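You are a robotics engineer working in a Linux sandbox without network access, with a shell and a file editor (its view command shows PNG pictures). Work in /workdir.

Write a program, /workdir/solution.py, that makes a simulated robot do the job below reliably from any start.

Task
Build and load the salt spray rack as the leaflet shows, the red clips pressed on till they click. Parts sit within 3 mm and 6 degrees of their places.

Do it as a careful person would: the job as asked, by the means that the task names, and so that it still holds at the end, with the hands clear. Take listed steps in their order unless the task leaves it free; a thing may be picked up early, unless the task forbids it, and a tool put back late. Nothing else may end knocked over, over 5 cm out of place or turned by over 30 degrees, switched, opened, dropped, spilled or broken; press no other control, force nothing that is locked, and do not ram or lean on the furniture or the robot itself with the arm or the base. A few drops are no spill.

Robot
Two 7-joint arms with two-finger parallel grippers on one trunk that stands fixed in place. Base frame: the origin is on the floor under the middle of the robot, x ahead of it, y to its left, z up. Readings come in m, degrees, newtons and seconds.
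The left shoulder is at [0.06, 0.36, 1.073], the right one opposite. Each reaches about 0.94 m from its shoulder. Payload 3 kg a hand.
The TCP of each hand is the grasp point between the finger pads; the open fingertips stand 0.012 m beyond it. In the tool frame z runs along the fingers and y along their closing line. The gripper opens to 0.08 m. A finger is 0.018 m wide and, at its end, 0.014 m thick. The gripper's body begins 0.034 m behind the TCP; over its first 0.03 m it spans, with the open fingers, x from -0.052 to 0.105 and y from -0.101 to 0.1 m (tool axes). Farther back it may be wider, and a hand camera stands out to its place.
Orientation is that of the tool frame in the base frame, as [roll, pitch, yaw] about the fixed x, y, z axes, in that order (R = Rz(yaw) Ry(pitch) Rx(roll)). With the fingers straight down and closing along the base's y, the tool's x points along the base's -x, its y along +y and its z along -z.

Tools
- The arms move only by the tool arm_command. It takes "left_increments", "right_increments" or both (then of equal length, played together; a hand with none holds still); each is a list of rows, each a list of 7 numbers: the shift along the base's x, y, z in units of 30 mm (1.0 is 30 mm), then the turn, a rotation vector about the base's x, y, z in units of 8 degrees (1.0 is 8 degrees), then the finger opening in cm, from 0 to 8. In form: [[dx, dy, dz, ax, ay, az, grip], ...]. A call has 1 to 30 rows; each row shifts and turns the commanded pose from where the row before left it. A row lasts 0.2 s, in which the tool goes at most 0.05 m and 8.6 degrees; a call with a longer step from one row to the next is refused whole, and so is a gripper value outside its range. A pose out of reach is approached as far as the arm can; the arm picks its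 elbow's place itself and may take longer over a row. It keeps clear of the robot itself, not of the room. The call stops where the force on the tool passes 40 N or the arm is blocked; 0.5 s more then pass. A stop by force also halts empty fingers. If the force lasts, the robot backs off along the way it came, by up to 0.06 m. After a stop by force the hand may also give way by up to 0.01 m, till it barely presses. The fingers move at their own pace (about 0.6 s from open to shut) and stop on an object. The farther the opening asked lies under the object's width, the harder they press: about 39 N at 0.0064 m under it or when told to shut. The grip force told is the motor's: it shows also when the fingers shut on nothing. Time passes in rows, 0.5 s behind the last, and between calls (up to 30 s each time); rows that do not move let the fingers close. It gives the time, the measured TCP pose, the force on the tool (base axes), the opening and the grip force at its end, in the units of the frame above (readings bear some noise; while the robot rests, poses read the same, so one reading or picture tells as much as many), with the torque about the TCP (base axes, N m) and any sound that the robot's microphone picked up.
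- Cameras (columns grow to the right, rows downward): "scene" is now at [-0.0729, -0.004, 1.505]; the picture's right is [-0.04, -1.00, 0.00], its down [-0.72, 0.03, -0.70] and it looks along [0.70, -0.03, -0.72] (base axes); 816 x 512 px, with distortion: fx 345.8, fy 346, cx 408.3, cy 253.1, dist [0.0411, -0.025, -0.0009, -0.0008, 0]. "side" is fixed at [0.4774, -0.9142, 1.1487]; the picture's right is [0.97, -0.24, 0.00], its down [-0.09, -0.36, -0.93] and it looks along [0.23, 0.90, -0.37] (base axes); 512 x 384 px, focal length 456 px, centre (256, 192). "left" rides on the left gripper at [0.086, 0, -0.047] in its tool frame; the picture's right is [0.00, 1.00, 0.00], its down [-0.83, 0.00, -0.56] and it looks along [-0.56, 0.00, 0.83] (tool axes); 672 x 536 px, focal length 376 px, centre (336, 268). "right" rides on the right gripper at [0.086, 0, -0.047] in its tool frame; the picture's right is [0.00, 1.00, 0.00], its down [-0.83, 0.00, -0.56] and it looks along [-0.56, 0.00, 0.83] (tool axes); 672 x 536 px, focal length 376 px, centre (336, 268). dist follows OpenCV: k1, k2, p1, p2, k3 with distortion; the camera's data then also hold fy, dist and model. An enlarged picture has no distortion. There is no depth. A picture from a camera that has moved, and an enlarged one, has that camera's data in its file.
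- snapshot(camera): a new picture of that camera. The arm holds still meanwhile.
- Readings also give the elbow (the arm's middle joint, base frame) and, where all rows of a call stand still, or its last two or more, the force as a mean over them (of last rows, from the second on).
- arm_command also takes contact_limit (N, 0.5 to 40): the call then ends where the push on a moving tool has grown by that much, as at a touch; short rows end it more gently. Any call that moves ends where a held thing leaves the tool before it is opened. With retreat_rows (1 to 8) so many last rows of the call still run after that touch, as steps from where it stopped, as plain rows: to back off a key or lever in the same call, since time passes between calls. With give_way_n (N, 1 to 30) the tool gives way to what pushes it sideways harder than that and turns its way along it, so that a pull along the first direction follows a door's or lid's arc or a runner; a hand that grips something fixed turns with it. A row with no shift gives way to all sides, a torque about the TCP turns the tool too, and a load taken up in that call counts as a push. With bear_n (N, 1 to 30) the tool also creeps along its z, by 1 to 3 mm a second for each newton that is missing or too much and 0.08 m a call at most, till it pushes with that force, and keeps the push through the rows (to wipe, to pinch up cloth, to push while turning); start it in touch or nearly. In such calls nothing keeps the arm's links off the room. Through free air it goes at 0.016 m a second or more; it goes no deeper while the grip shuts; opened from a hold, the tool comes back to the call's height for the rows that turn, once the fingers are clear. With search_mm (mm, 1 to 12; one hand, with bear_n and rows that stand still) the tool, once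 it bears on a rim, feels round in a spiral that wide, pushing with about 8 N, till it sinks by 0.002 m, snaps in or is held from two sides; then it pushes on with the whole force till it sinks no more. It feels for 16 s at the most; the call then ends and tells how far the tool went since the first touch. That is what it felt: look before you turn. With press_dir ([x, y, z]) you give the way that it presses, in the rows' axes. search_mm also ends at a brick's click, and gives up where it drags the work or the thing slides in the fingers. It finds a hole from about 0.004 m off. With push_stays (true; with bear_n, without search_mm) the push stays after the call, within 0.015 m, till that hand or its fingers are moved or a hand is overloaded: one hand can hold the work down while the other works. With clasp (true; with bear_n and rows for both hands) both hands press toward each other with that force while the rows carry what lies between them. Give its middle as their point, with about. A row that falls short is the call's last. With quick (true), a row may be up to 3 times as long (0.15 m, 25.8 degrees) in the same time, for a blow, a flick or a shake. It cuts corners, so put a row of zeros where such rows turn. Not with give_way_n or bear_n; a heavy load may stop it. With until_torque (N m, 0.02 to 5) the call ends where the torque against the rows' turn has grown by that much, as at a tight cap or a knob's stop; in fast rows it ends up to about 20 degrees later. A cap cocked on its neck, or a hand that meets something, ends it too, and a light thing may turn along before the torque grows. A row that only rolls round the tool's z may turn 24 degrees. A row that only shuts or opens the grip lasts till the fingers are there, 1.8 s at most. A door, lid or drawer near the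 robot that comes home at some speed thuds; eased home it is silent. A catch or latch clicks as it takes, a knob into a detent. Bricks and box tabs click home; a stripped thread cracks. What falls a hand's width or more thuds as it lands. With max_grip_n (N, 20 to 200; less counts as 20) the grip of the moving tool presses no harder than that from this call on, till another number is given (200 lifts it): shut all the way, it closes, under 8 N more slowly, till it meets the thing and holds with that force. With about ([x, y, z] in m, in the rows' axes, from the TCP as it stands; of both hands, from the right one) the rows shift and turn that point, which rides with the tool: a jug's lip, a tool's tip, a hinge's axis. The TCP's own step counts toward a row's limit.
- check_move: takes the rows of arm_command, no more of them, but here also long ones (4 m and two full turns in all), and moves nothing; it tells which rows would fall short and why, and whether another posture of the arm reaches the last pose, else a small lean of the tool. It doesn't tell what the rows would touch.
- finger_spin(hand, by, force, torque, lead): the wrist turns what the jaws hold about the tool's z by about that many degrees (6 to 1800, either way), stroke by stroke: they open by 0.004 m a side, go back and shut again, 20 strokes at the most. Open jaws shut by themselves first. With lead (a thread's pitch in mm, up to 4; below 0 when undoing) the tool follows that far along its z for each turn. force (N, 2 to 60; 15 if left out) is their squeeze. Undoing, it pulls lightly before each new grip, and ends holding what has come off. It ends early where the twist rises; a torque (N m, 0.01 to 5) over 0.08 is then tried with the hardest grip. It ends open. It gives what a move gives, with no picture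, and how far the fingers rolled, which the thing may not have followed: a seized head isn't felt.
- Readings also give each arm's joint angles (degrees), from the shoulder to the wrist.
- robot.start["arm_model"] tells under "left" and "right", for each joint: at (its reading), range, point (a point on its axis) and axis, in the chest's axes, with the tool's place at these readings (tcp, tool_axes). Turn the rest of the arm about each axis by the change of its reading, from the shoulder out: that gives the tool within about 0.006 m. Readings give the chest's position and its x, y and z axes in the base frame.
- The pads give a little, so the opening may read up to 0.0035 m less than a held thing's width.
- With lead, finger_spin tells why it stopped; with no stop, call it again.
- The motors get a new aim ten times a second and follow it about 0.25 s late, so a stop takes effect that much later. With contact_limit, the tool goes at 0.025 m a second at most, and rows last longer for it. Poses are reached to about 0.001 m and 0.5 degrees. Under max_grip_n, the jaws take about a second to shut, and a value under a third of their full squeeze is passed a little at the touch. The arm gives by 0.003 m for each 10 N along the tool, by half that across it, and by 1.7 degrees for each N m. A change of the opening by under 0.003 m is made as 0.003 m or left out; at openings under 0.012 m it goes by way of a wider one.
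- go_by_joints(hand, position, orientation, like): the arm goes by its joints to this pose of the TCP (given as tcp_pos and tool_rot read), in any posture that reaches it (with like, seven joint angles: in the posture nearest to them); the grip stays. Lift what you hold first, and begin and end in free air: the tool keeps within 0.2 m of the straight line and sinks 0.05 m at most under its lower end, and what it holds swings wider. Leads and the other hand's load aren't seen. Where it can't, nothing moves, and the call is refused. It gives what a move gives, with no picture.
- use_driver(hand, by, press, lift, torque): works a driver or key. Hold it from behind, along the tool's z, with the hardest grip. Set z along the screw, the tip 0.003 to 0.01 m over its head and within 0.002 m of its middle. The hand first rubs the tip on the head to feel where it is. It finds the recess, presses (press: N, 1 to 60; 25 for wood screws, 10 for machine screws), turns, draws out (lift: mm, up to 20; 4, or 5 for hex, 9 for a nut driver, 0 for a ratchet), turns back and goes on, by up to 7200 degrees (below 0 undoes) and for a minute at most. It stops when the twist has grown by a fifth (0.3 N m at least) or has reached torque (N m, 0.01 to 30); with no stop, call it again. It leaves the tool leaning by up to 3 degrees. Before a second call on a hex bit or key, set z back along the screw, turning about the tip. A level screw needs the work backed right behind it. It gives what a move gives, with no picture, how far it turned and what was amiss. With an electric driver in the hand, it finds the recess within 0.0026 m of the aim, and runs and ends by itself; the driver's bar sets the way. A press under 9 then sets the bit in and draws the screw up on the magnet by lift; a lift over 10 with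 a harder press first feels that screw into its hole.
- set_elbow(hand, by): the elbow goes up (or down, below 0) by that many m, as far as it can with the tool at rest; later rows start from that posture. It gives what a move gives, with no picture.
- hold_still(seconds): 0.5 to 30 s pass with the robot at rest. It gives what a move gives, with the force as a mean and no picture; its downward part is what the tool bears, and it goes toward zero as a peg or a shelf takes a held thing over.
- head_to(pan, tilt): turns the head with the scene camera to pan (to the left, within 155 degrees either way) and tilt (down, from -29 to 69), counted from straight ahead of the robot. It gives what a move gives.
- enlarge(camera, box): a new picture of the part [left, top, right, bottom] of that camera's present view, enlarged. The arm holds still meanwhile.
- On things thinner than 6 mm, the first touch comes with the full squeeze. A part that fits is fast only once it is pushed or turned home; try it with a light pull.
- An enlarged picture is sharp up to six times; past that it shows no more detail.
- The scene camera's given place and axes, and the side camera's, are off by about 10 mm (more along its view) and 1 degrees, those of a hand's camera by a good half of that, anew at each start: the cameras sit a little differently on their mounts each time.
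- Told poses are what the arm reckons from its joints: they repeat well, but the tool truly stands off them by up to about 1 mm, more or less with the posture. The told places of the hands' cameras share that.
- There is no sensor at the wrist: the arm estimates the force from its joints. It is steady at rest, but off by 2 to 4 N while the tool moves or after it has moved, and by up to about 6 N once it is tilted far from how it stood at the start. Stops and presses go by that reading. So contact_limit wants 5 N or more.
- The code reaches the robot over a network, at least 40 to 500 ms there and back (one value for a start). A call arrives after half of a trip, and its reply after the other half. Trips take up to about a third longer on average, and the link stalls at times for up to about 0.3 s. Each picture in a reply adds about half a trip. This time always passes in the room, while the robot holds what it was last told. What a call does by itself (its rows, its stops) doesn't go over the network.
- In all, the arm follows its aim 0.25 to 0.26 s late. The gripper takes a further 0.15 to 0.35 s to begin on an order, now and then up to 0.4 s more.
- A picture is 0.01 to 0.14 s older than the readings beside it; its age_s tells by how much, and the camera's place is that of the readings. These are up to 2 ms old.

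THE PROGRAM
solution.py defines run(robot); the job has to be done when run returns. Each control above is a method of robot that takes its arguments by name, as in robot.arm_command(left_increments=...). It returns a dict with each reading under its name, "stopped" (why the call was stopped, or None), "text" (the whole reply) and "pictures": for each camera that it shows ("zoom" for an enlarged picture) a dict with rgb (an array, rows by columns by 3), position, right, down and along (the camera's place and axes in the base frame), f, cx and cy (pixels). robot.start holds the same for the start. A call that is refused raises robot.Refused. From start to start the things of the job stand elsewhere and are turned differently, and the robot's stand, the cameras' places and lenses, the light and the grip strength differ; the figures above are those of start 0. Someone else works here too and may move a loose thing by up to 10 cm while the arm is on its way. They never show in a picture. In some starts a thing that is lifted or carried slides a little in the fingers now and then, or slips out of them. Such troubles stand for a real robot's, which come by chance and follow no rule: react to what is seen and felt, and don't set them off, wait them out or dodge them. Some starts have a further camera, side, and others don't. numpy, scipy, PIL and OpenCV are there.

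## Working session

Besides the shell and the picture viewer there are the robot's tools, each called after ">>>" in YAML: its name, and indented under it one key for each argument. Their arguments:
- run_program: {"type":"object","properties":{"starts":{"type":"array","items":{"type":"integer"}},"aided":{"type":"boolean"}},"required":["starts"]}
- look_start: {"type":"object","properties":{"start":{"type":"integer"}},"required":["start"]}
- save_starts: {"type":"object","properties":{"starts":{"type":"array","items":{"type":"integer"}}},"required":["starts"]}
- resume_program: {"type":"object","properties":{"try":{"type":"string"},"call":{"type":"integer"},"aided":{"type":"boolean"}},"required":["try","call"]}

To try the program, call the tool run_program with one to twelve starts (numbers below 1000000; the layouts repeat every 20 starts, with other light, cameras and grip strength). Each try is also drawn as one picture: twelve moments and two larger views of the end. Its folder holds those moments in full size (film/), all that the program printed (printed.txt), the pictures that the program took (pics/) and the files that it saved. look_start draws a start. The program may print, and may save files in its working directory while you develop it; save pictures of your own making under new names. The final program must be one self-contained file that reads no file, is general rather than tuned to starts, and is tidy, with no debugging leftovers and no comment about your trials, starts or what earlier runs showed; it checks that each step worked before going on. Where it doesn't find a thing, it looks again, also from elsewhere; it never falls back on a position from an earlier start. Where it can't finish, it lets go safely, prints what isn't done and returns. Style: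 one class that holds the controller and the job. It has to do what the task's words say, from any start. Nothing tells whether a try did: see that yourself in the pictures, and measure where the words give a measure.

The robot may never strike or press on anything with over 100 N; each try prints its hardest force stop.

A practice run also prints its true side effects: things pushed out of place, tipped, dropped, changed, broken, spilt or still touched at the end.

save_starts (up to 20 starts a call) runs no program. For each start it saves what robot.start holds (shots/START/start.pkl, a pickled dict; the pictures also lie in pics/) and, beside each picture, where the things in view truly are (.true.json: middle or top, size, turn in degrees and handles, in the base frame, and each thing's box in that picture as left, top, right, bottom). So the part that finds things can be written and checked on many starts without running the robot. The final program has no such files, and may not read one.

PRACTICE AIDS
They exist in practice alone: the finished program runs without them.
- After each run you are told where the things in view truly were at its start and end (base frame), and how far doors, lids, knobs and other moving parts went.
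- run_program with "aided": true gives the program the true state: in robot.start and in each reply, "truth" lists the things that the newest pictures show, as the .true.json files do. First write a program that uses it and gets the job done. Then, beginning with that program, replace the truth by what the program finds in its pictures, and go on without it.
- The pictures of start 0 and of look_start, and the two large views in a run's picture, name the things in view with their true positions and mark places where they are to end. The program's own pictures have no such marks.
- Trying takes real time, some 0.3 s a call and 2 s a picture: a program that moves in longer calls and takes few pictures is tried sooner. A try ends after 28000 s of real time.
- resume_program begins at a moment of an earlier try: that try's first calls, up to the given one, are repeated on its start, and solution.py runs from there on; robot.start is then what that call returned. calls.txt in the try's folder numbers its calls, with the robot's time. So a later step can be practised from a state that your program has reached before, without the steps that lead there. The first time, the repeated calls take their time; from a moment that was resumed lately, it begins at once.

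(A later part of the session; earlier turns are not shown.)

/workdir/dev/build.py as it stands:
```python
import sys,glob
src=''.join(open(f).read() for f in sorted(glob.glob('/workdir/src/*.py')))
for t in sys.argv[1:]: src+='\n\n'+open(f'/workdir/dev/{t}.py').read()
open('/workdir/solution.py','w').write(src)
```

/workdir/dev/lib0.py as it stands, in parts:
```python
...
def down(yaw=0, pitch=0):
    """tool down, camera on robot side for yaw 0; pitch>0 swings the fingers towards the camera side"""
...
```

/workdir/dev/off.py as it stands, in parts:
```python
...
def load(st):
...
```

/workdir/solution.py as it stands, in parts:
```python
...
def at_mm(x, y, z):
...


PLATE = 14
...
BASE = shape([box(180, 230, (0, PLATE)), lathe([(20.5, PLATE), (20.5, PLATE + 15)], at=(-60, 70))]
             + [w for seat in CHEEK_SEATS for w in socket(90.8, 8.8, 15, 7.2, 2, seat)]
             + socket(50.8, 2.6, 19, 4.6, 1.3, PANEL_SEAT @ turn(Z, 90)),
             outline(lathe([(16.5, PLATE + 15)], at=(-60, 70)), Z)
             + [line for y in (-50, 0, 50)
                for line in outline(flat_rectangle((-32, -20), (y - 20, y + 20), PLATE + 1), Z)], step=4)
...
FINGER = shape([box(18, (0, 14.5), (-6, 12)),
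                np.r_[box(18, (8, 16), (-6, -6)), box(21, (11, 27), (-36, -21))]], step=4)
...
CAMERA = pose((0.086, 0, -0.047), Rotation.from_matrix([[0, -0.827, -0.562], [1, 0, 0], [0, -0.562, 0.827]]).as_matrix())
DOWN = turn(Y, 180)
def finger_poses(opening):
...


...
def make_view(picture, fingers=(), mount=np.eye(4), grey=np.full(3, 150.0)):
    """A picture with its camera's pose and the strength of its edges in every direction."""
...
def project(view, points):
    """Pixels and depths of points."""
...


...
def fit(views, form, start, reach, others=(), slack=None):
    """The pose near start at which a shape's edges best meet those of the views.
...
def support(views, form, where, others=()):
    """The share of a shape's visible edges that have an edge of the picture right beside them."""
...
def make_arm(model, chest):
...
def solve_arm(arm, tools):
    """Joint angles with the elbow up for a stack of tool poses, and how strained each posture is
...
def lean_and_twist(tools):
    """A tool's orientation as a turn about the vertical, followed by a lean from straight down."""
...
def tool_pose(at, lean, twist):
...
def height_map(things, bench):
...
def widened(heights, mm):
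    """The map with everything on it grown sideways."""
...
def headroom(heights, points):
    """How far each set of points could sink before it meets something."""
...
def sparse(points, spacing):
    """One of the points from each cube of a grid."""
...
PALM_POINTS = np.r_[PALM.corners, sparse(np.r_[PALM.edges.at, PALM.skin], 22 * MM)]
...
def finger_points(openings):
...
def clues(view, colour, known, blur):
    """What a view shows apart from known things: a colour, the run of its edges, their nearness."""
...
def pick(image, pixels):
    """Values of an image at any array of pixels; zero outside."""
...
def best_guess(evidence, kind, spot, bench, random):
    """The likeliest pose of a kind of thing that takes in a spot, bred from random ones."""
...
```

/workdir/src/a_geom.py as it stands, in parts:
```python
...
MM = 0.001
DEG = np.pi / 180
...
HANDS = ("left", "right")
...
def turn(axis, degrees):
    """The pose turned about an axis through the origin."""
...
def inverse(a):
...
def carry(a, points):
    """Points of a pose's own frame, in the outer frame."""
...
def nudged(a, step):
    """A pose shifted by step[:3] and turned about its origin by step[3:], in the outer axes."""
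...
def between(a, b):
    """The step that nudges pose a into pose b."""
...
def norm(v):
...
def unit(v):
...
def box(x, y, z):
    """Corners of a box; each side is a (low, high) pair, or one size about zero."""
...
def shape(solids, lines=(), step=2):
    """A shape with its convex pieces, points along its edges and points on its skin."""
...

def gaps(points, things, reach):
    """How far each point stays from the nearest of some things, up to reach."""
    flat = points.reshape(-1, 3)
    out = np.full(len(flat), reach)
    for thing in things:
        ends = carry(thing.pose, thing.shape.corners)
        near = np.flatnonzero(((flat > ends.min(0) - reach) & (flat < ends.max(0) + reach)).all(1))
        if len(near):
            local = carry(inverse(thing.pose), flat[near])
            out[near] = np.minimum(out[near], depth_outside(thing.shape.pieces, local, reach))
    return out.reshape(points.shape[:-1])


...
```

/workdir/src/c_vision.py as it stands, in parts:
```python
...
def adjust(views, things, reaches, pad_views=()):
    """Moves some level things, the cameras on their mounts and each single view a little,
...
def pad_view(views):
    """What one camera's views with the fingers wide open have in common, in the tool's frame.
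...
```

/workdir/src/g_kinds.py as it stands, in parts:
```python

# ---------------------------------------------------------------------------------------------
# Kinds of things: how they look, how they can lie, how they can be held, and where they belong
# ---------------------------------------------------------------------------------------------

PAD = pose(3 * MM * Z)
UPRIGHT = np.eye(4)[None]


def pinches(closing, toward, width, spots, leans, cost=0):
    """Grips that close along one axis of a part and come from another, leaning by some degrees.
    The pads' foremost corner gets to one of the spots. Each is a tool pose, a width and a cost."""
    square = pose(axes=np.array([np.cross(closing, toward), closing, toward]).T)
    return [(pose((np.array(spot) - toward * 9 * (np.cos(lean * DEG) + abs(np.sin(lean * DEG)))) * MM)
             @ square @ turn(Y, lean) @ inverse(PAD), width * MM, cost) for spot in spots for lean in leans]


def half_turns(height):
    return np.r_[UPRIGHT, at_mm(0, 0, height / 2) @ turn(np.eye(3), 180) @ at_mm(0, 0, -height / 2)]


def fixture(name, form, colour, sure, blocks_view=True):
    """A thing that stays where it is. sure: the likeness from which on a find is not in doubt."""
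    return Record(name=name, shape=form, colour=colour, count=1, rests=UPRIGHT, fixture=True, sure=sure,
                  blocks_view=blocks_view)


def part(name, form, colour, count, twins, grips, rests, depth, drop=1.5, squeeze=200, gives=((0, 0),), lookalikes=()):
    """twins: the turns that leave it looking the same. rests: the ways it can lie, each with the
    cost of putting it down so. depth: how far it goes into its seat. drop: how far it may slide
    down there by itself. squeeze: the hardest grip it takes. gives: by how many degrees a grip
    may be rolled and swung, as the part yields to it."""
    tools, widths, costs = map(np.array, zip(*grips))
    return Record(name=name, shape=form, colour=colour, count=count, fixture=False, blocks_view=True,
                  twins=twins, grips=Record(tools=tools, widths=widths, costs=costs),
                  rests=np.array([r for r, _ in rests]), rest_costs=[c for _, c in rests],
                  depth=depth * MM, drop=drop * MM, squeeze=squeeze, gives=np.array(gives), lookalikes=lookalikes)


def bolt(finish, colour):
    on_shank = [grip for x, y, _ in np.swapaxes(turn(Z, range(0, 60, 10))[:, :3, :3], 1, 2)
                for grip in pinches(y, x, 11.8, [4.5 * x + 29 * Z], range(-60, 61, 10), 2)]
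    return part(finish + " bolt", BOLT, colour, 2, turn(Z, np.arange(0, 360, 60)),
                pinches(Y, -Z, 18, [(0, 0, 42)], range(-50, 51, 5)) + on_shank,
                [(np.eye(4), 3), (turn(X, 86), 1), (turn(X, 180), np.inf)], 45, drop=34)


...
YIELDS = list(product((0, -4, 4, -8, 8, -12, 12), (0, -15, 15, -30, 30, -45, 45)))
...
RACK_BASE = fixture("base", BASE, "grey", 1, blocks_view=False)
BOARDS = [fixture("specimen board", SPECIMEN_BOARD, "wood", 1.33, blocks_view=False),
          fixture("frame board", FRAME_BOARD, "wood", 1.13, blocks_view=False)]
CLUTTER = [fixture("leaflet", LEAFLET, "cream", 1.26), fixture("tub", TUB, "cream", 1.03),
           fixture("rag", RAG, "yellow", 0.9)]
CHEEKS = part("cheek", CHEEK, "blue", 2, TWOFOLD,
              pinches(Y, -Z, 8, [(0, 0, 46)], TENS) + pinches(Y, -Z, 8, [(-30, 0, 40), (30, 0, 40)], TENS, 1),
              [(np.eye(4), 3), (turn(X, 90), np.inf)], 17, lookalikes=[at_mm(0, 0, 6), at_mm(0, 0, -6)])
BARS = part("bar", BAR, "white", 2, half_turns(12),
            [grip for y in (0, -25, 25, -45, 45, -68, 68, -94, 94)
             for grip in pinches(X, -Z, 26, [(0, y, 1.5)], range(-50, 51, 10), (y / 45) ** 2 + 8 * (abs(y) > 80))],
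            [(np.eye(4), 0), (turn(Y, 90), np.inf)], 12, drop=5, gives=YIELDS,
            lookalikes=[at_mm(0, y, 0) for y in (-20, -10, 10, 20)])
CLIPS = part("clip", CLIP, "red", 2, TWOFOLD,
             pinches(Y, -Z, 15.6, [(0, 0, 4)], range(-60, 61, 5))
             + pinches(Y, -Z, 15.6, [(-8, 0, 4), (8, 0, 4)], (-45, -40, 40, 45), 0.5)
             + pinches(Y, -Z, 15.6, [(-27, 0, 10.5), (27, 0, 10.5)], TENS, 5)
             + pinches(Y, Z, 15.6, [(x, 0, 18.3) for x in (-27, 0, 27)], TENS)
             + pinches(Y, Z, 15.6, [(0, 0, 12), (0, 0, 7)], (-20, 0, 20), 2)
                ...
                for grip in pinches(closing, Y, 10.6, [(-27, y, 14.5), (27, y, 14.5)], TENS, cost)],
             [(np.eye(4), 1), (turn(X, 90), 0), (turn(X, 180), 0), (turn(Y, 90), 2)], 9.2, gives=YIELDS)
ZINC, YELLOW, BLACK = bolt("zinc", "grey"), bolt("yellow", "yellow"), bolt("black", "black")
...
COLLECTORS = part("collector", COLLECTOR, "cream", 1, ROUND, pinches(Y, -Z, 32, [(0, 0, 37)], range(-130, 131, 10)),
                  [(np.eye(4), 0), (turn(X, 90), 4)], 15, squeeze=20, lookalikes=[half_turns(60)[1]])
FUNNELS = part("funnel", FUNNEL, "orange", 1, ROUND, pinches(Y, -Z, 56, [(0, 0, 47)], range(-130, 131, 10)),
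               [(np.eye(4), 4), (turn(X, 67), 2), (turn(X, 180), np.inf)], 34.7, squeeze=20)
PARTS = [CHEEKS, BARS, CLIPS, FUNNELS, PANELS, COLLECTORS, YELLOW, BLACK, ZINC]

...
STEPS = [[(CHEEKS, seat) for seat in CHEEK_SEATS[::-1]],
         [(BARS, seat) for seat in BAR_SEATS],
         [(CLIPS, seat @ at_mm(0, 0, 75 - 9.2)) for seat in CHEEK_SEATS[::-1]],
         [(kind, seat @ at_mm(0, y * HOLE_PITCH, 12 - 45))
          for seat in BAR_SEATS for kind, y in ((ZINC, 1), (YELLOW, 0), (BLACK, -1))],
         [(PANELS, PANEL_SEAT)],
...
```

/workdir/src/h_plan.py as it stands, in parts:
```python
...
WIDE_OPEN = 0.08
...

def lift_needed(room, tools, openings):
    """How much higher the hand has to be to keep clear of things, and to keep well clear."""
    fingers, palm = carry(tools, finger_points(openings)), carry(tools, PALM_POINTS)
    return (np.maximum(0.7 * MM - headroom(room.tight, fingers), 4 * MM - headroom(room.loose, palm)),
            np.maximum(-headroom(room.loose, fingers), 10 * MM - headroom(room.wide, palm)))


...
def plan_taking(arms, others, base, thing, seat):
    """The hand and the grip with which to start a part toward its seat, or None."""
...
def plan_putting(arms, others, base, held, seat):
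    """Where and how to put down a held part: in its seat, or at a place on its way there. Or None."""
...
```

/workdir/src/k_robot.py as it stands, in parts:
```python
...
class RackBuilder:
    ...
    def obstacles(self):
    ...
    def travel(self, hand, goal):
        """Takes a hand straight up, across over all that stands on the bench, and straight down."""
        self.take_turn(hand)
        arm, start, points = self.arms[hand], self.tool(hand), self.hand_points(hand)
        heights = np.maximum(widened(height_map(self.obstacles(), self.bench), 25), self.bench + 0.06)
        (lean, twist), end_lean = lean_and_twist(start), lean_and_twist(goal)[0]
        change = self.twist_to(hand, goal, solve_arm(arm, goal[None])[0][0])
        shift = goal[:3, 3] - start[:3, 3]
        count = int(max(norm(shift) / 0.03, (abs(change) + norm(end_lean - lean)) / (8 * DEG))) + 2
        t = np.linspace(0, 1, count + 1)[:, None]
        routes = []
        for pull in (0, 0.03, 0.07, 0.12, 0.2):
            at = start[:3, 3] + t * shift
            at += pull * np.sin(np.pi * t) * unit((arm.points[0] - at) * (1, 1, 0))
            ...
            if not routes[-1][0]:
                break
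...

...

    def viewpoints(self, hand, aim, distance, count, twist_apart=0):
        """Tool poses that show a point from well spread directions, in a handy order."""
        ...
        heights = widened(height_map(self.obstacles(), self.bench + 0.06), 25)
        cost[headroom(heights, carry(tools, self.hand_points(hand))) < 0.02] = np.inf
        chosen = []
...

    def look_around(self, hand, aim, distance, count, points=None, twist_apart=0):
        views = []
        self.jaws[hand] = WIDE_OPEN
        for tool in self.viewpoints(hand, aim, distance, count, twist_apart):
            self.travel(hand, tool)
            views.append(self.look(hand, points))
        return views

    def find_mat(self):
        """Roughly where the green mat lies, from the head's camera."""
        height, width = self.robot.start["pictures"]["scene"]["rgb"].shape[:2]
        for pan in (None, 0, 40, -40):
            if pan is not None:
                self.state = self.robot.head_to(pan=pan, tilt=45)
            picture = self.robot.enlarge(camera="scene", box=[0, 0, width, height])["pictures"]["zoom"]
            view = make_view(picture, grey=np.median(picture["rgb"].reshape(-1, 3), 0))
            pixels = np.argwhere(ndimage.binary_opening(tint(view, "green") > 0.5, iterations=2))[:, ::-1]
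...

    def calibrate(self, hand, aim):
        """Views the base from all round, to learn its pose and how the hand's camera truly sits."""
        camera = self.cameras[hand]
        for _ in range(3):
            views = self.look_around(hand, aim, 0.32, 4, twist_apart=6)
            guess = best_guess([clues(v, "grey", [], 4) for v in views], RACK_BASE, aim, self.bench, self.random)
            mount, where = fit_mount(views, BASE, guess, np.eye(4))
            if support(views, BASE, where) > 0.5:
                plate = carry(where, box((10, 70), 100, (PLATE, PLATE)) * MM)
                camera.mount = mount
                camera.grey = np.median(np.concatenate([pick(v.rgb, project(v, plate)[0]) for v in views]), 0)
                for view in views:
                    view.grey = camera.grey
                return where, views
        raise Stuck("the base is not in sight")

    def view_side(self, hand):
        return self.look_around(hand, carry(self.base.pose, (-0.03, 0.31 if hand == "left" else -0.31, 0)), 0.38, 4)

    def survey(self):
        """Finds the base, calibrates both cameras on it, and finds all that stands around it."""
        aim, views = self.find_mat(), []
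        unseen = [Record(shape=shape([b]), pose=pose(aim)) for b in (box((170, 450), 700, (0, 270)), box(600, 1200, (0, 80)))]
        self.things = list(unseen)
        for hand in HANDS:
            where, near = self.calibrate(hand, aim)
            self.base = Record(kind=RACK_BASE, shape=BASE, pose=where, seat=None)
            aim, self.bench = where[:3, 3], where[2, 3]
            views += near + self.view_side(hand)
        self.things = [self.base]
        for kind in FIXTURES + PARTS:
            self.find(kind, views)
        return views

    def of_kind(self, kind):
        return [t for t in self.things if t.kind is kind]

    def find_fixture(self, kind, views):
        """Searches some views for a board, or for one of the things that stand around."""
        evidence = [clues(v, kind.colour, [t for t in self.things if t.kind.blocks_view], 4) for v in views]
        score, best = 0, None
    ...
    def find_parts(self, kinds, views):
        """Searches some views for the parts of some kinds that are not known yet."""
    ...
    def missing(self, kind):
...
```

```bash
cd /workdir && python - <<'E'
p='src/g_kinds.py'; s=open(p).read()
s=s.replace('''def part(name, form, colour, count, twins, grips, rests, depth, drop=1.5, squeeze=200, gives=((0, 0),), lookalikes=()):
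    """twins: the turns that leave it looking the same. rests: the ways it can lie, each with the
    cost of putting it down so. depth: how far it goes into its seat. drop: how far it may slide
    down there by itself. squeeze: the hardest grip it takes. gives: by how many degrees a grip
    may be rolled and swung, as the part yields to it."""
''','''def part(name, form, colour, count, twins, grips, rests, depth, host=None, drop=1.5, squeeze=200,
         gives=((0, 0),), lookalikes=()):
    """twins: the turns that leave it looking the same. rests: the ways it can lie, each with the
    cost of putting it down so. depth: how far it goes into its seat. host: the kind of part that
    the seat is in. drop: how far it may slide down there by itself. squeeze: the hardest grip it
    takes. gives: by how many degrees a grip may be rolled and swung, as the part yields to it."""
''')
s=s.replace("depth=depth * MM, drop=drop * MM, squeeze=squeeze, gives","depth=depth * MM, host=host, drop=drop * MM, squeeze=squeeze,\n                  gives")
s=s.replace("45, drop=34)","45, BARS, drop=34,\n                gives=[give for give in YIELDS if not give[0]])")
s=s.replace("12, drop=5,","12, CHEEKS, drop=5,").replace("9.2, gives","9.2, CHEEKS, gives").replace("34.7, squeeze","34.7, COLLECTORS, squeeze")
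open(p,'w').write(s)

s=open('src/k_robot.py').read()
find=s[s.index('    def of_kind'):]
view=s[s.index('    def viewpoints'):s.index('    def look_around')]
mat=s[s.index('    def find_mat'):s.index('    def calibrate')]
mat=mat.replace('''        height, width = self.robot.start["pictures"]["scene"]["rgb"].shape[:2]
''','').replace('box=[0, 0, width, height]','box=[0, 0, *self.sizes["scene"].tolist()]').replace('make_view(picture, grey=np.median(picture["rgb"].reshape(-1, 3), 0))','make_view(picture, Record(pose=np.eye(4), grey=np.median(picture["rgb"].reshape(-1, 3), 0)))')
head='''

# ---------------------------------------------------------------------------------------------
# The controller and the job
# ---------------------------------------------------------------------------------------------

BENCH_HEIGHT = 0.74
SURE, LIKELY = 0.62, 0.52
ROW_UNITS = np.repeat([0.03, 8 * DEG], 3)


class Setback(Exception):
    """A move did not work out, and may be tried again."""


class Stuck(Exception):
    """The job cannot go on."""


def errors(shift, spin):
    """Expected errors in mm and degrees, as a slack for a fit."""
    return np.r_[np.multiply(shift, MM), np.multiply(spin, DEG)]


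def raised(where, height, axis=Z):
    return pose(axis * height) @ where


class RackBuilder:
    def __init__(self, robot):
        self.robot, self.state = robot, robot.start
        chest = pose(self.state["chest position"], np.array(self.state["chest axes"]).T)
        self.arms = {hand: make_arm(self.state["arm_model"][hand], chest) for hand in HANDS}
        self.sizes = {name: np.array(p["rgb"].shape[1::-1]) for name, p in self.state["pictures"].items()}
        self.lenses = {hand: Record(pose=np.eye(4), grey=np.full(3, 150.0), f=self.state["pictures"][hand]["f"])
                       for hand in HANDS}
        self.offsets = {hand: np.zeros(6) for hand in HANDS}
        self.jaws = {hand: WIDE_OPEN for hand in HANDS}
        self.random = np.random.default_rng(0)
        self.things, self.base, self.held, self.working, self.last_seen = [], None, None, None, {}
        self.bench = BENCH_HEIGHT

    # -- Readings and motion --------------------------------------------------------------------

    def told(self, hand):
        axes = Rotation.from_euler("xyz", self.state[hand + "_tool_rot"], degrees=True).as_matrix()
        return pose(self.state[hand + "_tcp_pos"], axes)

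    def tool(self, hand):
        """The tool's pose, in agreement with the last picture of its camera."""
        return nudged(self.told(hand), self.offsets[hand])

    def joints(self, hand):
        return np.array(self.state[hand + "_joint angles"]) * DEG

    def opening(self, hand):
        return self.state[hand + "_opening"]

    def drive(self, hand, tools, openings=None, **options):
        """Takes a hand through some poses, one a row. Tells whether nothing stopped it."""
        openings = [self.jaws[hand]] * len(tools) if openings is None else openings
        for first in range(0, len(tools), 30):
            chunk = np.array(tools[first:first + 30])
            steps = between(np.r_[[self.tool(hand)], chunk[:-1]], chunk) / ROW_UNITS
            steps /= np.maximum(1, np.maximum(norm(steps[:, :3]) / 1.6, norm(steps[:, 3:]) / 1.05))[:, None]
            rows = np.c_[steps, 100 * np.array(openings[first:first + 30])].round(6).tolist()
            self.state = self.robot.arm_command(**{hand + "_increments": rows}, **options)
            if self.state["stopped"]:
                return False
        return True

    def line(self, start, goal, step):
        """Poses along a straight line, a step apart at most."""
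        way = between(start, goal)
        count = int(max(norm(way[:3]) / step, norm(way[3:]) / (7.5 * DEG))) + 1
        return [nudged(start, way * (i + 1) / count) for i in range(count)]

    def slide(self, hand, goal, step, **options):
        return self.drive(hand, self.line(self.tool(hand), goal, step) + [goal], **options)

    def set_jaws(self, hand, opening, **options):
        self.jaws[hand] = opening
        self.drive(hand, [self.tool(hand)], **options)

    def twist_to(self, hand, tools, joints):
        """The turn about the vertical that gets a hand to some poses within its last joint's range."""
        change = lean_and_twist(tools)[1] - lean_and_twist(self.tool(hand))[1]
        by_joint = self.arms[hand].twist_sign * (joints[..., 6] - self.joints(hand)[6])
        return change + 2 * np.pi * np.round((by_joint - change) / (2 * np.pi))

    def hand_points(self, hand, opening):
        """Points of a hand and of what it holds, in its tool frame."""
        points = np.r_[PALM_POINTS, finger_points(self.opening(hand)), finger_points(opening)]
        if self.held and self.held.hand == hand:
            points = np.r_[points, carry(self.held.pose, sparse(self.held.thing.shape.edges.at, 8 * MM))]
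        return points

    def others(self, thing=None):
        """All known things but one, and but the one that is held."""
        return [t for t in self.things if t is not thing and not (self.held and t is self.held.thing)]

    def route(self, hand, goal, opening):
        """Poses that lead from over a hand's place to over a goal, clear of all on the bench."""
        arm, start, points = self.arms[hand], self.tool(hand), self.hand_points(hand, opening)
        heights = np.maximum(widened(height_map(self.others(), self.bench), 25), self.bench + 0.05)
        (lean, twist), end_lean = lean_and_twist(start), lean_and_twist(goal)[0]
        change = self.twist_to(hand, goal, solve_arm(arm, goal[None])[0][0])
        shift = goal[:3, 3] - start[:3, 3]
        count = int(max(norm(shift) / 0.03, (abs(change) + norm(end_lean - lean)) / (8 * DEG))) + 2
        t = np.linspace(0, 1, count + 1)[:, None]
        routes = []
        for pull in (0, 0.03, 0.07, 0.12, 0.2):
            at = start[:3, 3] + t * shift
            at += pull * np.sin(np.pi * t) * unit((arm.points[0] - at) * (1, 1, 0))
            route = tool_pose(at, lean + t * (end_lean - lean), twist + t[:, 0] * change)
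            floor = at[:, 2] + 0.02 - headroom(heights, carry(route, points))
            floor = ndimage.maximum_filter1d(np.maximum(floor, at[:, 2]), 3)
            route[:, 2, 3] = (floor - 0.015 * np.abs(np.subtract.outer(*[np.arange(count + 1)] * 2))).max(1)
            routes.append((np.isinf(solve_arm(arm, route[1:-1])[1]).sum(), route))
            if not routes[-1][0]:
                break
        return min(routes, key=lambda r: r[0])[1]

    def travel(self, hand, goal, opening=None):
        """Takes a hand straight up, across, where its fingers go to an opening, and straight down."""
        self.take_turn(hand)
        before, after = self.jaws[hand], self.jaws[hand] if opening is None else opening
        route = self.route(hand, goal, after)
        up = self.line(self.tool(hand), route[0], 0.03)
        across = [p for a, b in zip(route, route[1:]) for p in self.line(a, b, 0.04)]
        across += across[-1:] * ((6 if after != before else 0) - len(across))
        rest = across + self.line(route[-1], goal, 0.013) + [goal] * 2
        self.jaws[hand] = after
        if not self.drive(hand, up + rest, [before] * len(up) + [after] * len(rest)):
            raise Setback("the hand was stopped on its way")
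        if norm(between(self.tool(hand), goal)[:3]) > 3 * MM:
            self.slide(hand, goal, 0.01)

    def take_turn(self, hand):
        """Sends the other hand to its side before this one works."""
        if self.working != hand:
            self.working = other = HANDS[hand == "left"]
            self.withdraw(other)
            self.working = hand

    def withdraw(self, hand):
        shoulder = self.arms[hand].points[0]
        rest = pose(shoulder + (0.36, 0.25 * shoulder[1], 0)) @ turn(Z, -60) @ DOWN
        if norm(between(self.tool(hand), rest)[:3]) > 0.02:
            self.travel(hand, rest)

    # -- Looking --------------------------------------------------------------------------------

    def look(self, hand, points=None):
        """A view through a hand's camera, enlarged on some points if any are given."""
        lens, size = self.lenses[hand], self.sizes[hand]
        frame = np.r_[0, 0, size]
        if points is not None:
            whole = Record(camera=self.tool(hand) @ CAMERA @ lens.pose, f=lens.f, centre=size / 2)
            pixels = project(whole, points)[0].clip(0, size)
            half = size / 2 * np.clip(((np.ptp(pixels, axis=0) + 90) / size).max(), 0.35, 1)
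            middle = np.clip((pixels.min(0) + pixels.max(0)) / 2, half, size - half)
            frame = np.r_[middle - half, middle + half].round().astype(int)
        view = make_view(self.robot.enlarge(camera=hand, box=frame.tolist())["pictures"]["zoom"], lens)
        self.offsets[hand] = between(self.told(hand), view.told @ inverse(CAMERA))
        view.fingers = [Record(shape=FINGER, pose=self.tool(hand) @ p) for p in finger_poses(self.opening(hand))]
        return view

'''
view=view.replace("height_map(self.obstacles(),","height_map(self.others(),").replace("self.hand_points(hand))","self.hand_points(hand, WIDE_OPEN))")
mid='''    def look_around(self, hand, aim, distance, count, points=None, twist_apart=0):
        views = []
        for tool in self.viewpoints(hand, aim, distance, count, twist_apart):
            self.travel(hand, tool, WIDE_OPEN)
            views.append(self.look(hand, points))
        return views

    def nearer_hand(self, point):
        return min(HANDS, key=lambda hand: norm(self.arms[hand].points[0] - point) - 0.03 * (hand == self.working))

    # -- Finding things -------------------------------------------------------------------------

'''
cal='''    def calibrate(self, hand, aim):
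        """Views the base from all round, to learn its pose and how the hand's camera truly sits.
        Returns the base, the views, and the view of the finger pads."""
        lens = self.lenses[hand]
        for _ in range(3):
            views = self.look_around(hand, aim, 0.32, 4, twist_apart=6)
            guess = best_guess([clues(v, "grey", [], 4) for v in views], RACK_BASE, aim, self.bench, self.random)
            trials = []
            for ahead in (0, -12, 12):
                base, lens.pose = Record(kind=RACK_BASE, shape=BASE, pose=guess, seat=None), at_mm(0, 0, ahead)
                for view in views:
                    view.sway.pose, view.camera = np.eye(4), view.told @ lens.pose
                adjust(views, [base], (12, 8, 5, 3, 2, 1.3))
                trials.append((support(views, BASE, base.pose), base, lens.pose))
            _, base, lens.pose = max(trials, key=lambda trial: trial[0])
            pads = pad_view(views)
            adjust(views, [base], (4, 3, 2, 1.3, 1), [pads])
            if support(views, BASE, base.pose) > 0.58:
                plate = carry(base.pose, box((10, 70), 100, (PLATE, PLATE)) * MM)
                lens.grey = np.median(np.concatenate([pick(v.rgb, project(v, plate)[0]) for v in views]), 0)
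                return base, views, pads
            lens.pose = np.eye(4)
        raise Stuck("the base is not in sight")

    def side_of(self, hand):
        return carry(self.base.pose, (-0.03, 0.31 if hand == "left" else -0.31, 0))

    def survey(self):
        """Finds the base, calibrates both cameras on it, and finds all that stands around it."""
        aim, views, pad_views = self.find_mat(), [], []
        self.things = [Record(shape=shape([unseen]), pose=pose(aim))
                       for unseen in (box((170, 450), 700, (0, 270)), box(600, 1200, (0, 80)))]
        for hand in HANDS:
            self.base, near, pads = self.calibrate(hand, aim)
            aim, self.bench = self.base.pose[:3, 3], self.base.pose[2, 3]
            views += near + self.look_around(hand, self.side_of(hand), 0.38, 4)
            pad_views.append(pads)
        self.things = [self.base]
        for kind in BOARDS:
            self.find_fixture(kind, views)
        adjust(views, self.things, (5, 3, 2, 1.3, 1), pad_views)
        self.bench = self.base.pose[2, 3]
        for kind in CLUTTER:
            self.find_fixture(kind, views)
        self.find_parts(PARTS, views)

    def search(self, kind):
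        """Looks for the missing parts of a kind: where one was last seen, then all over the bench."""
        aims = [self.side_of("left"), self.side_of("right"), self.base.pose[:3, 3]]
        aims = [(aim, 0.34, 4) for aim in (aims if kind in FRAME_PARTS else aims[1:] + aims[:1])]
        if kind.name in self.last_seen:
            aim = np.r_[self.last_seen.pop(kind.name)[:2], self.bench + 0.02]
            aims = [(aim, 0.27, 3)] + sorted(aims, key=lambda a: norm(a[0] - aim))
        for aim, distance, count in aims:
            self.find_parts([kind], self.look_around(self.nearer_hand(aim), aim, distance, count))
            if not self.missing(kind):
                return

    def forget(self, thing, spot):
        self.things = [t for t in self.things if t is not thing]
        self.last_seen[thing.kind.name] = spot

'''
job='''
    # -- Close looks ----------------------------------------------------------------------------

    def confirm(self, hand, thing):
        """Measures a part from the hand over it, and forgets it if it is not there."""
        view, others = self.look(hand, carry(thing.pose, thing.shape.corners)), self.others(thing)
        where, share = fit([view], thing.shape, thing.pose, 3 * MM, others, errors((2, 2, 0.7), (1.5, 1.5, 4)),
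                           pose(middle_of(thing)))
        self.note("confirm", thing, view, where, share)
        if share < 0.45:
            self.forget(thing, thing.pose[:3, 3])
            raise Setback(f"the {thing.kind.name} is not where it was")
        thing.pose = where

    def measure_held(self, view):
        """Measures how the held part sits between the pads."""
        held, others = self.held, self.others()
        tool, form = self.tool(held.hand), held.thing.shape
        pads = tool @ PAD
        slips = [np.eye(4)] + [pose(a * d * 6 * MM) for a in (X, Z) for d in (-1, 1)] + list(turn(Y, [-9, 9]))
        fits = [fit([view], form, pads @ slip @ inverse(PAD) @ held.pose, 4 * MM, others,
                    errors((3, 0.5, 3), (1, 6, 1)), pads) for slip in slips]
        where, share = max(fits, key=lambda f: f[1] + 0.03 * (f is fits[0]))
        self.note("held", held.thing, view, where, share, tool @ held.pose)
        held.pose = inverse(tool) @ where
        return share

    def measure_rack(self, view, extra):
        """Measures the base again, and moves along all that sits on it."""
        seated = [t for t in self.things if t.seat is not None]
        where, share = fit([view], BASE, self.base.pose, 3 * MM, self.others(self.base) + extra,
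                           errors((1.5, 1.5, 0.5), (0.15, 0.15, 0.5)))
        self.note("base", self.base, view, where, share)
        change = where @ inverse(self.base.pose)
        for thing in [self.base] + seated:
            thing.pose = change @ thing.pose

    def hosts(self, kind, seat):
        points = carry(self.base.pose @ seat, kind.shape.edges.at)
        return [t for t in self.of_kind(kind.host) if t.seat is not None and gaps(points, [t], 0.01).min() < 4 * MM]

    def seat_pose(self, kind, seat):
        """Where a seat truly is: it goes along with the parts that it is in."""
        where, shifts = self.base.pose @ seat, []
        for host in self.hosts(kind, seat):
            meant = self.base.pose @ host.seat
            mouth = carry(inverse(meant) @ where, kind.depth * Z).clip(host.shape.low, host.shape.high)
            shifts.append((carry(host.pose, mouth) - carry(meant, mouth)) * (1, 1, 0))
        return pose(np.mean(shifts, 0)) @ where if shifts else where

    def measure_seat(self, hand, seat):
        """Measures the held part and the rack under it in one picture."""
        kind, view = self.held.thing.kind, self.look(hand)
        self.measure_held(view)
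        held = [Record(shape=kind.shape, pose=self.tool(hand) @ self.held.pose)]
        self.measure_rack(view, held)
        for host in self.hosts(kind, seat):
            where, share = fit([view], host.shape, host.pose, 2 * MM, self.others(host) + held,
                               errors((0.5, 0.5, 0.2), (0.3, 0.3, 0.3)))
            self.note("host", host, view, where, share)
            host.pose = where

    def sits(self, thing, seat, views):
        """Measures a part at its seat, and tells whether it is in place."""
        meant = self.base.pose @ seat
        where, share = fit(views, thing.shape, meant, 4 * MM, self.others(thing), errors((1, 1, 5), (3, 3, 5)))
        self.note("sits", thing, views[0], where, share, meant)
        thing.pose = where
        off = between(meant, where)
        apart = norm(middle_of(thing) - carry(meant, (thing.shape.low + thing.shape.high) / 2))
        return share > 0.4 and apart < 2.3 * MM and norm(off[3:]) < 5 * DEG

    def note(self, *args):
        pass

    # -- Moving parts ---------------------------------------------------------------------------

    def take(self, move):
        """Grips a part as planned and lifts it."""
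        hand, thing, kind = move.hand, move.thing, move.thing.kind
        grip = inverse(thing.pose) @ move.tool
        top = carry(thing.pose, kind.shape.corners)[:, 2].max()
        rise = max(0.03, top + 0.015 - carry(move.tool, finger_points(move.opening))[:, 2].min())
        self.travel(hand, raised(move.tool, rise), move.opening)
        self.confirm(hand, thing)
        goal = thing.pose @ grip
        self.drive(hand, self.line(self.tool(hand), raised(goal, rise - 8 * MM), 0.01)
                   + self.line(raised(goal, rise - 8 * MM), goal, 4 * MM) + [goal], contact_limit=7)
        if norm(between(self.tool(hand), goal)[:3]) > 2.5 * MM:
            self.forget(thing, thing.pose[:3, 3])
            raise Setback(f"the fingers met something beside the {kind.name}")
        self.set_jaws(hand, 0, max_grip_n=kind.squeeze)
        width = kind.grips.widths[move.grip]
        if not width - 4.5 * MM < self.opening(hand) < width + 3.5 * MM:
            self.set_jaws(hand, move.opening)
            self.forget(thing, thing.pose[:3, 3])
            raise Setback(f"the fingers did not close well on the {kind.name}")
        self.held = Record(hand=hand, thing=thing, width=width,
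                           pose=squared(inverse(self.tool(hand)) @ thing.pose, kind.twins[move.twin] @ kind.grips.tools[move.grip]))
        thing.seat, start = None, self.tool(hand)
        clear = raised(start, 0.05)
        if not self.drive(hand, self.line(start, raised(start, 0.02), 5 * MM) + self.line(raised(start, 0.02), clear, 0.015) + [clear] * 2):
            raise Setback(f"the {kind.name} did not come up")
        self.measure_held(self.look(hand))

    def put(self, seat):
        """Puts the held part into a seat, or else down on its way there."""
        held, kind = self.held, self.held.thing.kind
        move = plan_putting(self.arms, self.others(), self.base.pose, held, None if seat is None else self.seat_pose(kind, seat))
        self.note("put", move)
        if move is None:
            raise Stuck(f"there is no place to put the {kind.name} down")
        (self.insert if move.seated else self.park)(move, seat)

    def let_go(self, opening, axis=Z):
        """Opens the fingers and draws them off the part."""
        hand, thing = self.held.hand, self.held.thing
        thing.pose, self.held = self.tool(hand) @ self.held.pose, None
        self.set_jaws(hand, opening)
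        tool = self.tool(hand)
        top = carry(thing.pose, thing.shape.corners)[:, 2].max()
        rise = max(0.03, top + 0.015 - carry(tool, finger_points(opening))[:, 2].min())
        self.slide(hand, raised(tool, rise, axis), 0.012)

    def park(self, move, _):
        held, hand = self.held, self.held.hand
        where = move.tool @ held.pose
        self.travel(hand, raised(move.tool, 0.015))
        self.measure_held(self.look(hand))
        self.slide(hand, where @ inverse(held.pose), 2.5 * MM, contact_limit=6)
        self.let_go(move.opening)

    def insert(self, move, seat):
        held, hand, thing, kind = self.held, self.held.hand, self.held.thing, self.held.thing.kind
        relation, axis = inverse(move.goal) @ move.tool @ held.pose, move.goal[:3, 2]
        rise = kind.depth - move.lift + 0.01
        self.travel(hand, raised(move.tool, rise, axis))
        self.measure_seat(hand, seat)
        goal = self.seat_pose(kind, seat) @ relation @ inverse(held.pose)
        over = raised(goal, rise - 6 * MM, axis)
        self.slide(hand, over, 2 * MM)
        self.slide(hand, goal, 2.5 * MM, contact_limit=10)
        short = -between(self.tool(hand), goal)[:3] @ axis
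        self.note("inserted", short, between(self.tool(hand), goal))
        if kind is CLIPS and short < 6 * MM:
            self.press(hand, goal)
        elif short > 2.5 * MM:
            self.slide(hand, raised(goal, rise, axis), 5 * MM)
            raise Setback(f"the {kind.name} did not go in")
        self.let_go(move.opening, axis)
        view = self.look(hand)
        self.measure_rack(view, [])
        if self.sits(thing, seat, [view]):
            thing.seat = seat
        else:
            self.forget(thing, thing.pose[:3, 3])

    def press(self, hand, goal):
        self.slide(hand, raised(goal, -0.012), 1 * MM, contact_limit=30)
        self.slide(hand, goal, 2 * MM)

    def recover(self):
        """Lifts the working hand, and gives up a part that it has lost."""
        hand = self.working
        if self.held and self.opening(hand) < self.held.width - 6 * MM:
            thing, self.held = self.held.thing, None
            self.forget(thing, self.tool(hand)[:3, 3])
        self.slide(hand, raised(self.tool(hand), 0.03), 0.01)

    # -- The job --------------------------------------------------------------------------------

    def choose(self, kind, seat):
        """Plans to take the handiest loose part of a kind."""
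        if self.missing(kind):
            self.search(kind)
        loose = [t for t in self.of_kind(kind) if t.seat is None]
        moves = [plan_taking(self.arms, self.others(t), self.base.pose, t, self.seat_pose(kind, seat)) for t in loose]
        move = min(filter(None, moves), key=lambda m: m.cost, default=None)
        self.note("take", move)
        if move is None:
            raise Stuck(f"no {kind.name} can be taken" if loose else f"a {kind.name} is not to be found")
        return move

    def fill(self, kind, seat):
        for _ in range(10):
            if any(t.seat is seat for t in self.things):
                return
            try:
                if not self.held:
                    self.take(self.choose(kind, seat))
                self.put(seat)
            except Setback as setback:
                self.note("setback", setback)
                self.recover()
        raise Stuck(f"a {kind.name} does not go into its place")

    def build(self):
        self.survey()
        for step in STEPS:
            for kind, seat in step:
                self.fill(kind, seat)
        self.withdraw(self.working)
'''
open('src/k_robot.py','w').write(head+view+mid+mat+cal+find+job)

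p='src/g_kinds.py'; s=open(p).read()
s=s.replace("PARTS = [CHEEKS, BARS, CLIPS, FUNNELS,","FRAME_PARTS = [CHEEKS, BARS, CLIPS]\nPARTS = FRAME_PARTS + [FUNNELS,")
open(p,'w').write(s)
p='src/k_robot.py'; s=open(p).read()
s=s.replace("aims if kind in FRAME_PARTS else","aims if any(kind is k for k in FRAME_PARTS) else")
open(p,'w').write(s)
p='src/a_geom.py'; s=open(p).read()
s=s.replace('''def gaps(points''','''def middle_of(thing):
    return carry(thing.pose, (thing.shape.low + thing.shape.high) / 2)


def gaps(points''')
open(p,'w').write(s)
p='src/h_plan.py'; s=open(p).read()
s=s.replace('''def lift_needed(''','''def squared(where, grip):
    """A part's pose in the tool's frame once the closing pads have turned and centred it for a grip."""
    closing, pads = where[:3, :3] @ grip[:3, 1], PAD[:3, 3]
    square = PAD @ turn(unit(np.cross(closing, Y)), np.arccos(min(closing[1], 1)) / DEG) @ inverse(PAD) @ where
    return pose(Y * (pads - (square @ grip @ PAD)[:3, 3])) @ square


def lift_needed(''')
open(p,'w').write(s)
E
cat > dev/tail_dev.py <<'E'
import pickle, time, os, json, traceback
CFG=json.load(open('/workdir/tmp/cfg.json'))
KINDS={k.name:k for k in BOARDS+CLUTTER+PARTS+[RACK_BASE]}
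SEATS=[s for step in STEPS for _,s in step]
LOG=open('log.txt','w')
def log(*a,show=False):
    print(*a,file=LOG,flush=True)
    if show: print(*a)
def fmt(d): return '%s %s'%(np.round(d[:3]*1000,1),np.round(d[3:]/DEG,1))
class Wrap:
    def __init__(s,robot,n=0): s.r=robot; s.n=n; s.start=robot.start; s.Refused=robot.Refused; s.pic=None; s.truth=None
    def __getattr__(s,name):
        f=getattr(s.r,name)
        def call(**k):
            r=f(**k); s.n+=1
            if r.get('truth'): s.truth=r['truth']
            if name=='enlarge': s.pic=r['pictures']['zoom']
            else:
                h='left' if 'left_increments' in k or k.get('hand')=='left' else 'right'
                extra=[l for l in r['text'].split('\n') if not l.startswith(('left_','right_','left ','right ','time','chest','head'))]
                log('  #%d %.0fs %s %s n=%d %s'%(s.n,r['time'],name[:5],h[0],len(k.get(h+'_increments',[])),{a:b for a,b in k.items() if 'incre' not in a} or ''),'pos',r[h+'_tcp_pos'],'F',r[h+'_wrist_force'],'op',r[h+'_opening'],'gf',r[h+'_grasp_force'],'j',np.round(r[h+'_joint angles']).astype(int).tolist(),'|',r['stopped'] or '',' '.join(extra)[:300])
            return r
        return call
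class Dev(RackBuilder):
    def snap(s):
        return dict(things=[(t.kind.name,t.pose,None if t.seat is None else [i for i,q in enumerate(SEATS) if q is t.seat][0]) for t in s.things if hasattr(t,'kind')],
            lenses={h:dict(vars(l)) for h,l in s.lenses.items()},offsets=dict(s.offsets),jaws=dict(s.jaws),working=s.working,bench=s.bench,sizes=s.sizes,last_seen=dict(s.last_seen),
            held=s.held and dict({k:v for k,v in vars(s.held).items() if k!='thing'},index=[i for i,t in enumerate(s.things) if t is s.held.thing][0]),n=s.robot.n,start0=s.start0)
    def unsnap(s,d):
        s.things=[Record(kind=KINDS[n],shape=KINDS[n].shape,pose=p,seat=None if i is None else SEATS[i]) for n,p,i in d['things']]; s.base=s.things[0]
        s.lenses={h:Record(**l) for h,l in d['lenses'].items()}
        for k in('offsets','jaws','working','bench','sizes','last_seen'): setattr(s,k,d[k])
        if d['held']: h=dict(d['held']); s.held=Record(thing=s.things[h.pop('index')],**h)
    def checkpoint(s):
        pickle.dump(s.snap(),open('ck%d.pkl'%s.robot.n,'wb')); log('CHECKPOINT',s.robot.n)
    def look(s,hand,points=None):
        v=super().look(hand,points); v.n=s.robot.n
        d=s.snap(); d.pop('start0'); pic=dict(s.robot.pic); rgb=pic.pop('rgb')
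        cv2.imwrite('v%d.png'%v.n,rgb[...,::-1])
        pickle.dump(dict(d,pic=pic,hand=hand,fingers=[f.pose for f in v.fingers],truth=s.robot.truth),open('v%d.pkl'%v.n,'wb'))
        log('  #%d look %s off %s'%(v.n,hand[0],fmt(s.offsets[hand])))
        return v
    def note(s,what,*a):
        if what in('confirm','held','base','host','sits'):
            t,v,where,share=a[:4]; ref=a[4] if len(a)>4 else t.pose; c=pose((t.shape.low+t.shape.high)/2)
            log('   %s %s share %.2f moved %s'%(what,t.kind.name,share,fmt(between(ref@c,where@c))))
            pickle.dump((what,t.kind.name,where),open('v%d.fits'%v.n,'ab'))
        elif what in('take','put'):
            m=a[0]
            log(what.upper(),m and '%s %s cost %.1f lean %.0f give %s lift %.1f open %.0f at %s'%(getattr(m,'hand',''),m.thing.kind.name if what=='take' else 'seat' if m.seated else 'park',m.cost,norm(lean_and_twist(m.tool)[0])/DEG,m.give,m.lift*1000,m.opening*1000,np.round(m.tool[:3,3],3)))
        elif what=='inserted': log('   inserted short %.1f miss %s'%(a[0]*1000,fmt(a[1])))
        else: log(what.upper(),'#%d'%s.robot.n,*a,show=True)
    def survey(s):
        if s.base is None:
            super().survey(); log('survey done, missing',[k.name for k in KINDS.values() if s.missing(k)],show=True)
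    def fill(s,kind,seat):
        if any(t.seat is seat for t in s.things): return
        s.checkpoint()
        if [i for i,q in enumerate(SEATS) if q is seat][0]>=CFG.get('stop',99): raise Stuck('stop')
        super().fill(kind,seat)
def run(robot):
    t0=time.time()
    ck=CFG.get('resume') and 'arm_model' not in robot.start or CFG.get('force')
    if ck:
        d=pickle.load(open(CFG['resume'],'rb')); w=Wrap(robot,d['n']); w.start=d['start0']
        b=Dev(w); b.start0=d['start0']; b.unsnap(d); b.state=robot.start if 'left_tcp_pos' in robot.start else w.hold_still(seconds=0.5)
    else:
        b=Dev(Wrap(robot)); b.start0={k:v for k,v in robot.start.items() if k!='pictures'}
        b.start0['pictures']={k:dict(rgb=np.zeros(p['rgb'].shape[:2]+(0,)),f=p['f']) for k,p in robot.start['pictures'].items()}
    try: b.build()
    except Stuck as e: log('STUCK',e,show=True)
    except Exception: log(traceback.format_exc(),show=True)
    log('seated %d of 15, calls %d, sim %.0f s, real %.0f s'%(sum(t.seat is not None for t in b.things if hasattr(t,'seat')),b.robot.n,b.state['time'],time.time()-t0),show=True)
E
echo '{"stop":4}' > tmp/cfg.json; python dev/build.py tail_dev && python -c "
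exec(open('solution.py').read().replace(\"open('log.txt','w')\",'None'))"; wc -l solution.py
```

```text
1644 solution.py
```

>>> run_program:
  starts: [0]
  aided: true

```text
start 0: the program ran to its end; ended at 236 s after 89 calls; force stops 0; side effects: none; picture: runs/010_start0/film.png
truly, at the start (base frame, m): rack cheek middle [0.638, 0.307, 0.785], turned -96.0 degrees; hanger bar middle [0.738, 0.211, 0.764], turned -96.0 degrees; rack cheek middle [0.631, 0.243, 0.785], turned -96.0 degrees; hanger bar middle [0.796, 0.204, 0.764], turned -96.0 degrees; zinc sample bolt middle [0.768, -0.295, 0.774], turned -30.0 degrees; zinc sample bolt middle [0.614, -0.454, 0.748], turned -28.0 degrees; passivated sample bolt middle [0.622, -0.22, 0.774], turned -70.0 degrees; passivated sample bolt middle [0.712, -0.19, 0.766], turned -168.0 degrees; oxide sample bolt middle [0.666, -0.277, 0.774], turned -150.0 degrees; oxide sample bolt middle [0.863, -0.39, 0.766], turned 131.0 degrees; fog collector middle [0.735, -0.24, 0.778], turned -90.0 degrees; fog funnel middle [0.579, -0.4, 0.779], turned 87.0 degrees; reference panel middle [0.735, -0.378, 0.783], turned -90.0 degrees; locking clip middle [0.888, 0.232, 0.748], turned 79.0 degrees; locking clip middle [0.663, 0.131, 0.756], turned -5.0 degrees; frame board middle [0.694, 0.216, 0.751], turned -96.0 degrees
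truly, at the end (base frame, m): rack cheek middle [0.768, 0.035, 0.791], turned -90.0 degrees; hanger bar middle [0.742, -0.049, 0.822], turned -90.0 degrees; rack cheek middle [0.768, -0.135, 0.791], turned -90.0 degrees; hanger bar middle [0.794, -0.05, 0.822], turned -90.0 degrees; zinc sample bolt middle [0.768, -0.295, 0.774], turned -30.0 degrees; zinc sample bolt middle [0.614, -0.454, 0.748], turned -28.0 degrees; passivated sample bolt middle [0.622, -0.22, 0.774], turned -70.0 degrees; passivated sample bolt middle [0.712, -0.19, 0.766], turned -168.0 degrees; oxide sample bolt middle [0.666, -0.277, 0.774], turned -150.0 degrees; oxide sample bolt middle [0.863, -0.39, 0.766], turned 131.0 degrees; fog collector middle [0.735, -0.24, 0.778], turned -90.0 degrees; fog funnel middle [0.579, -0.4, 0.779], turned 87.0 degrees; reference panel middle [0.735, -0.378, 0.783], turned -90.0 degrees; locking clip middle [0.888, 0.232, 0.748], turned 79.0 degrees; locking clip middle [0.663, 0.131, 0.756], turned -7.0 degrees; rack base middle [0.74, -0.05, 0.757], turned -90.0 degrees
survey done, missing []
STUCK stop
seated 4 of 15, calls 89, sim 236 s, real 277 s
```

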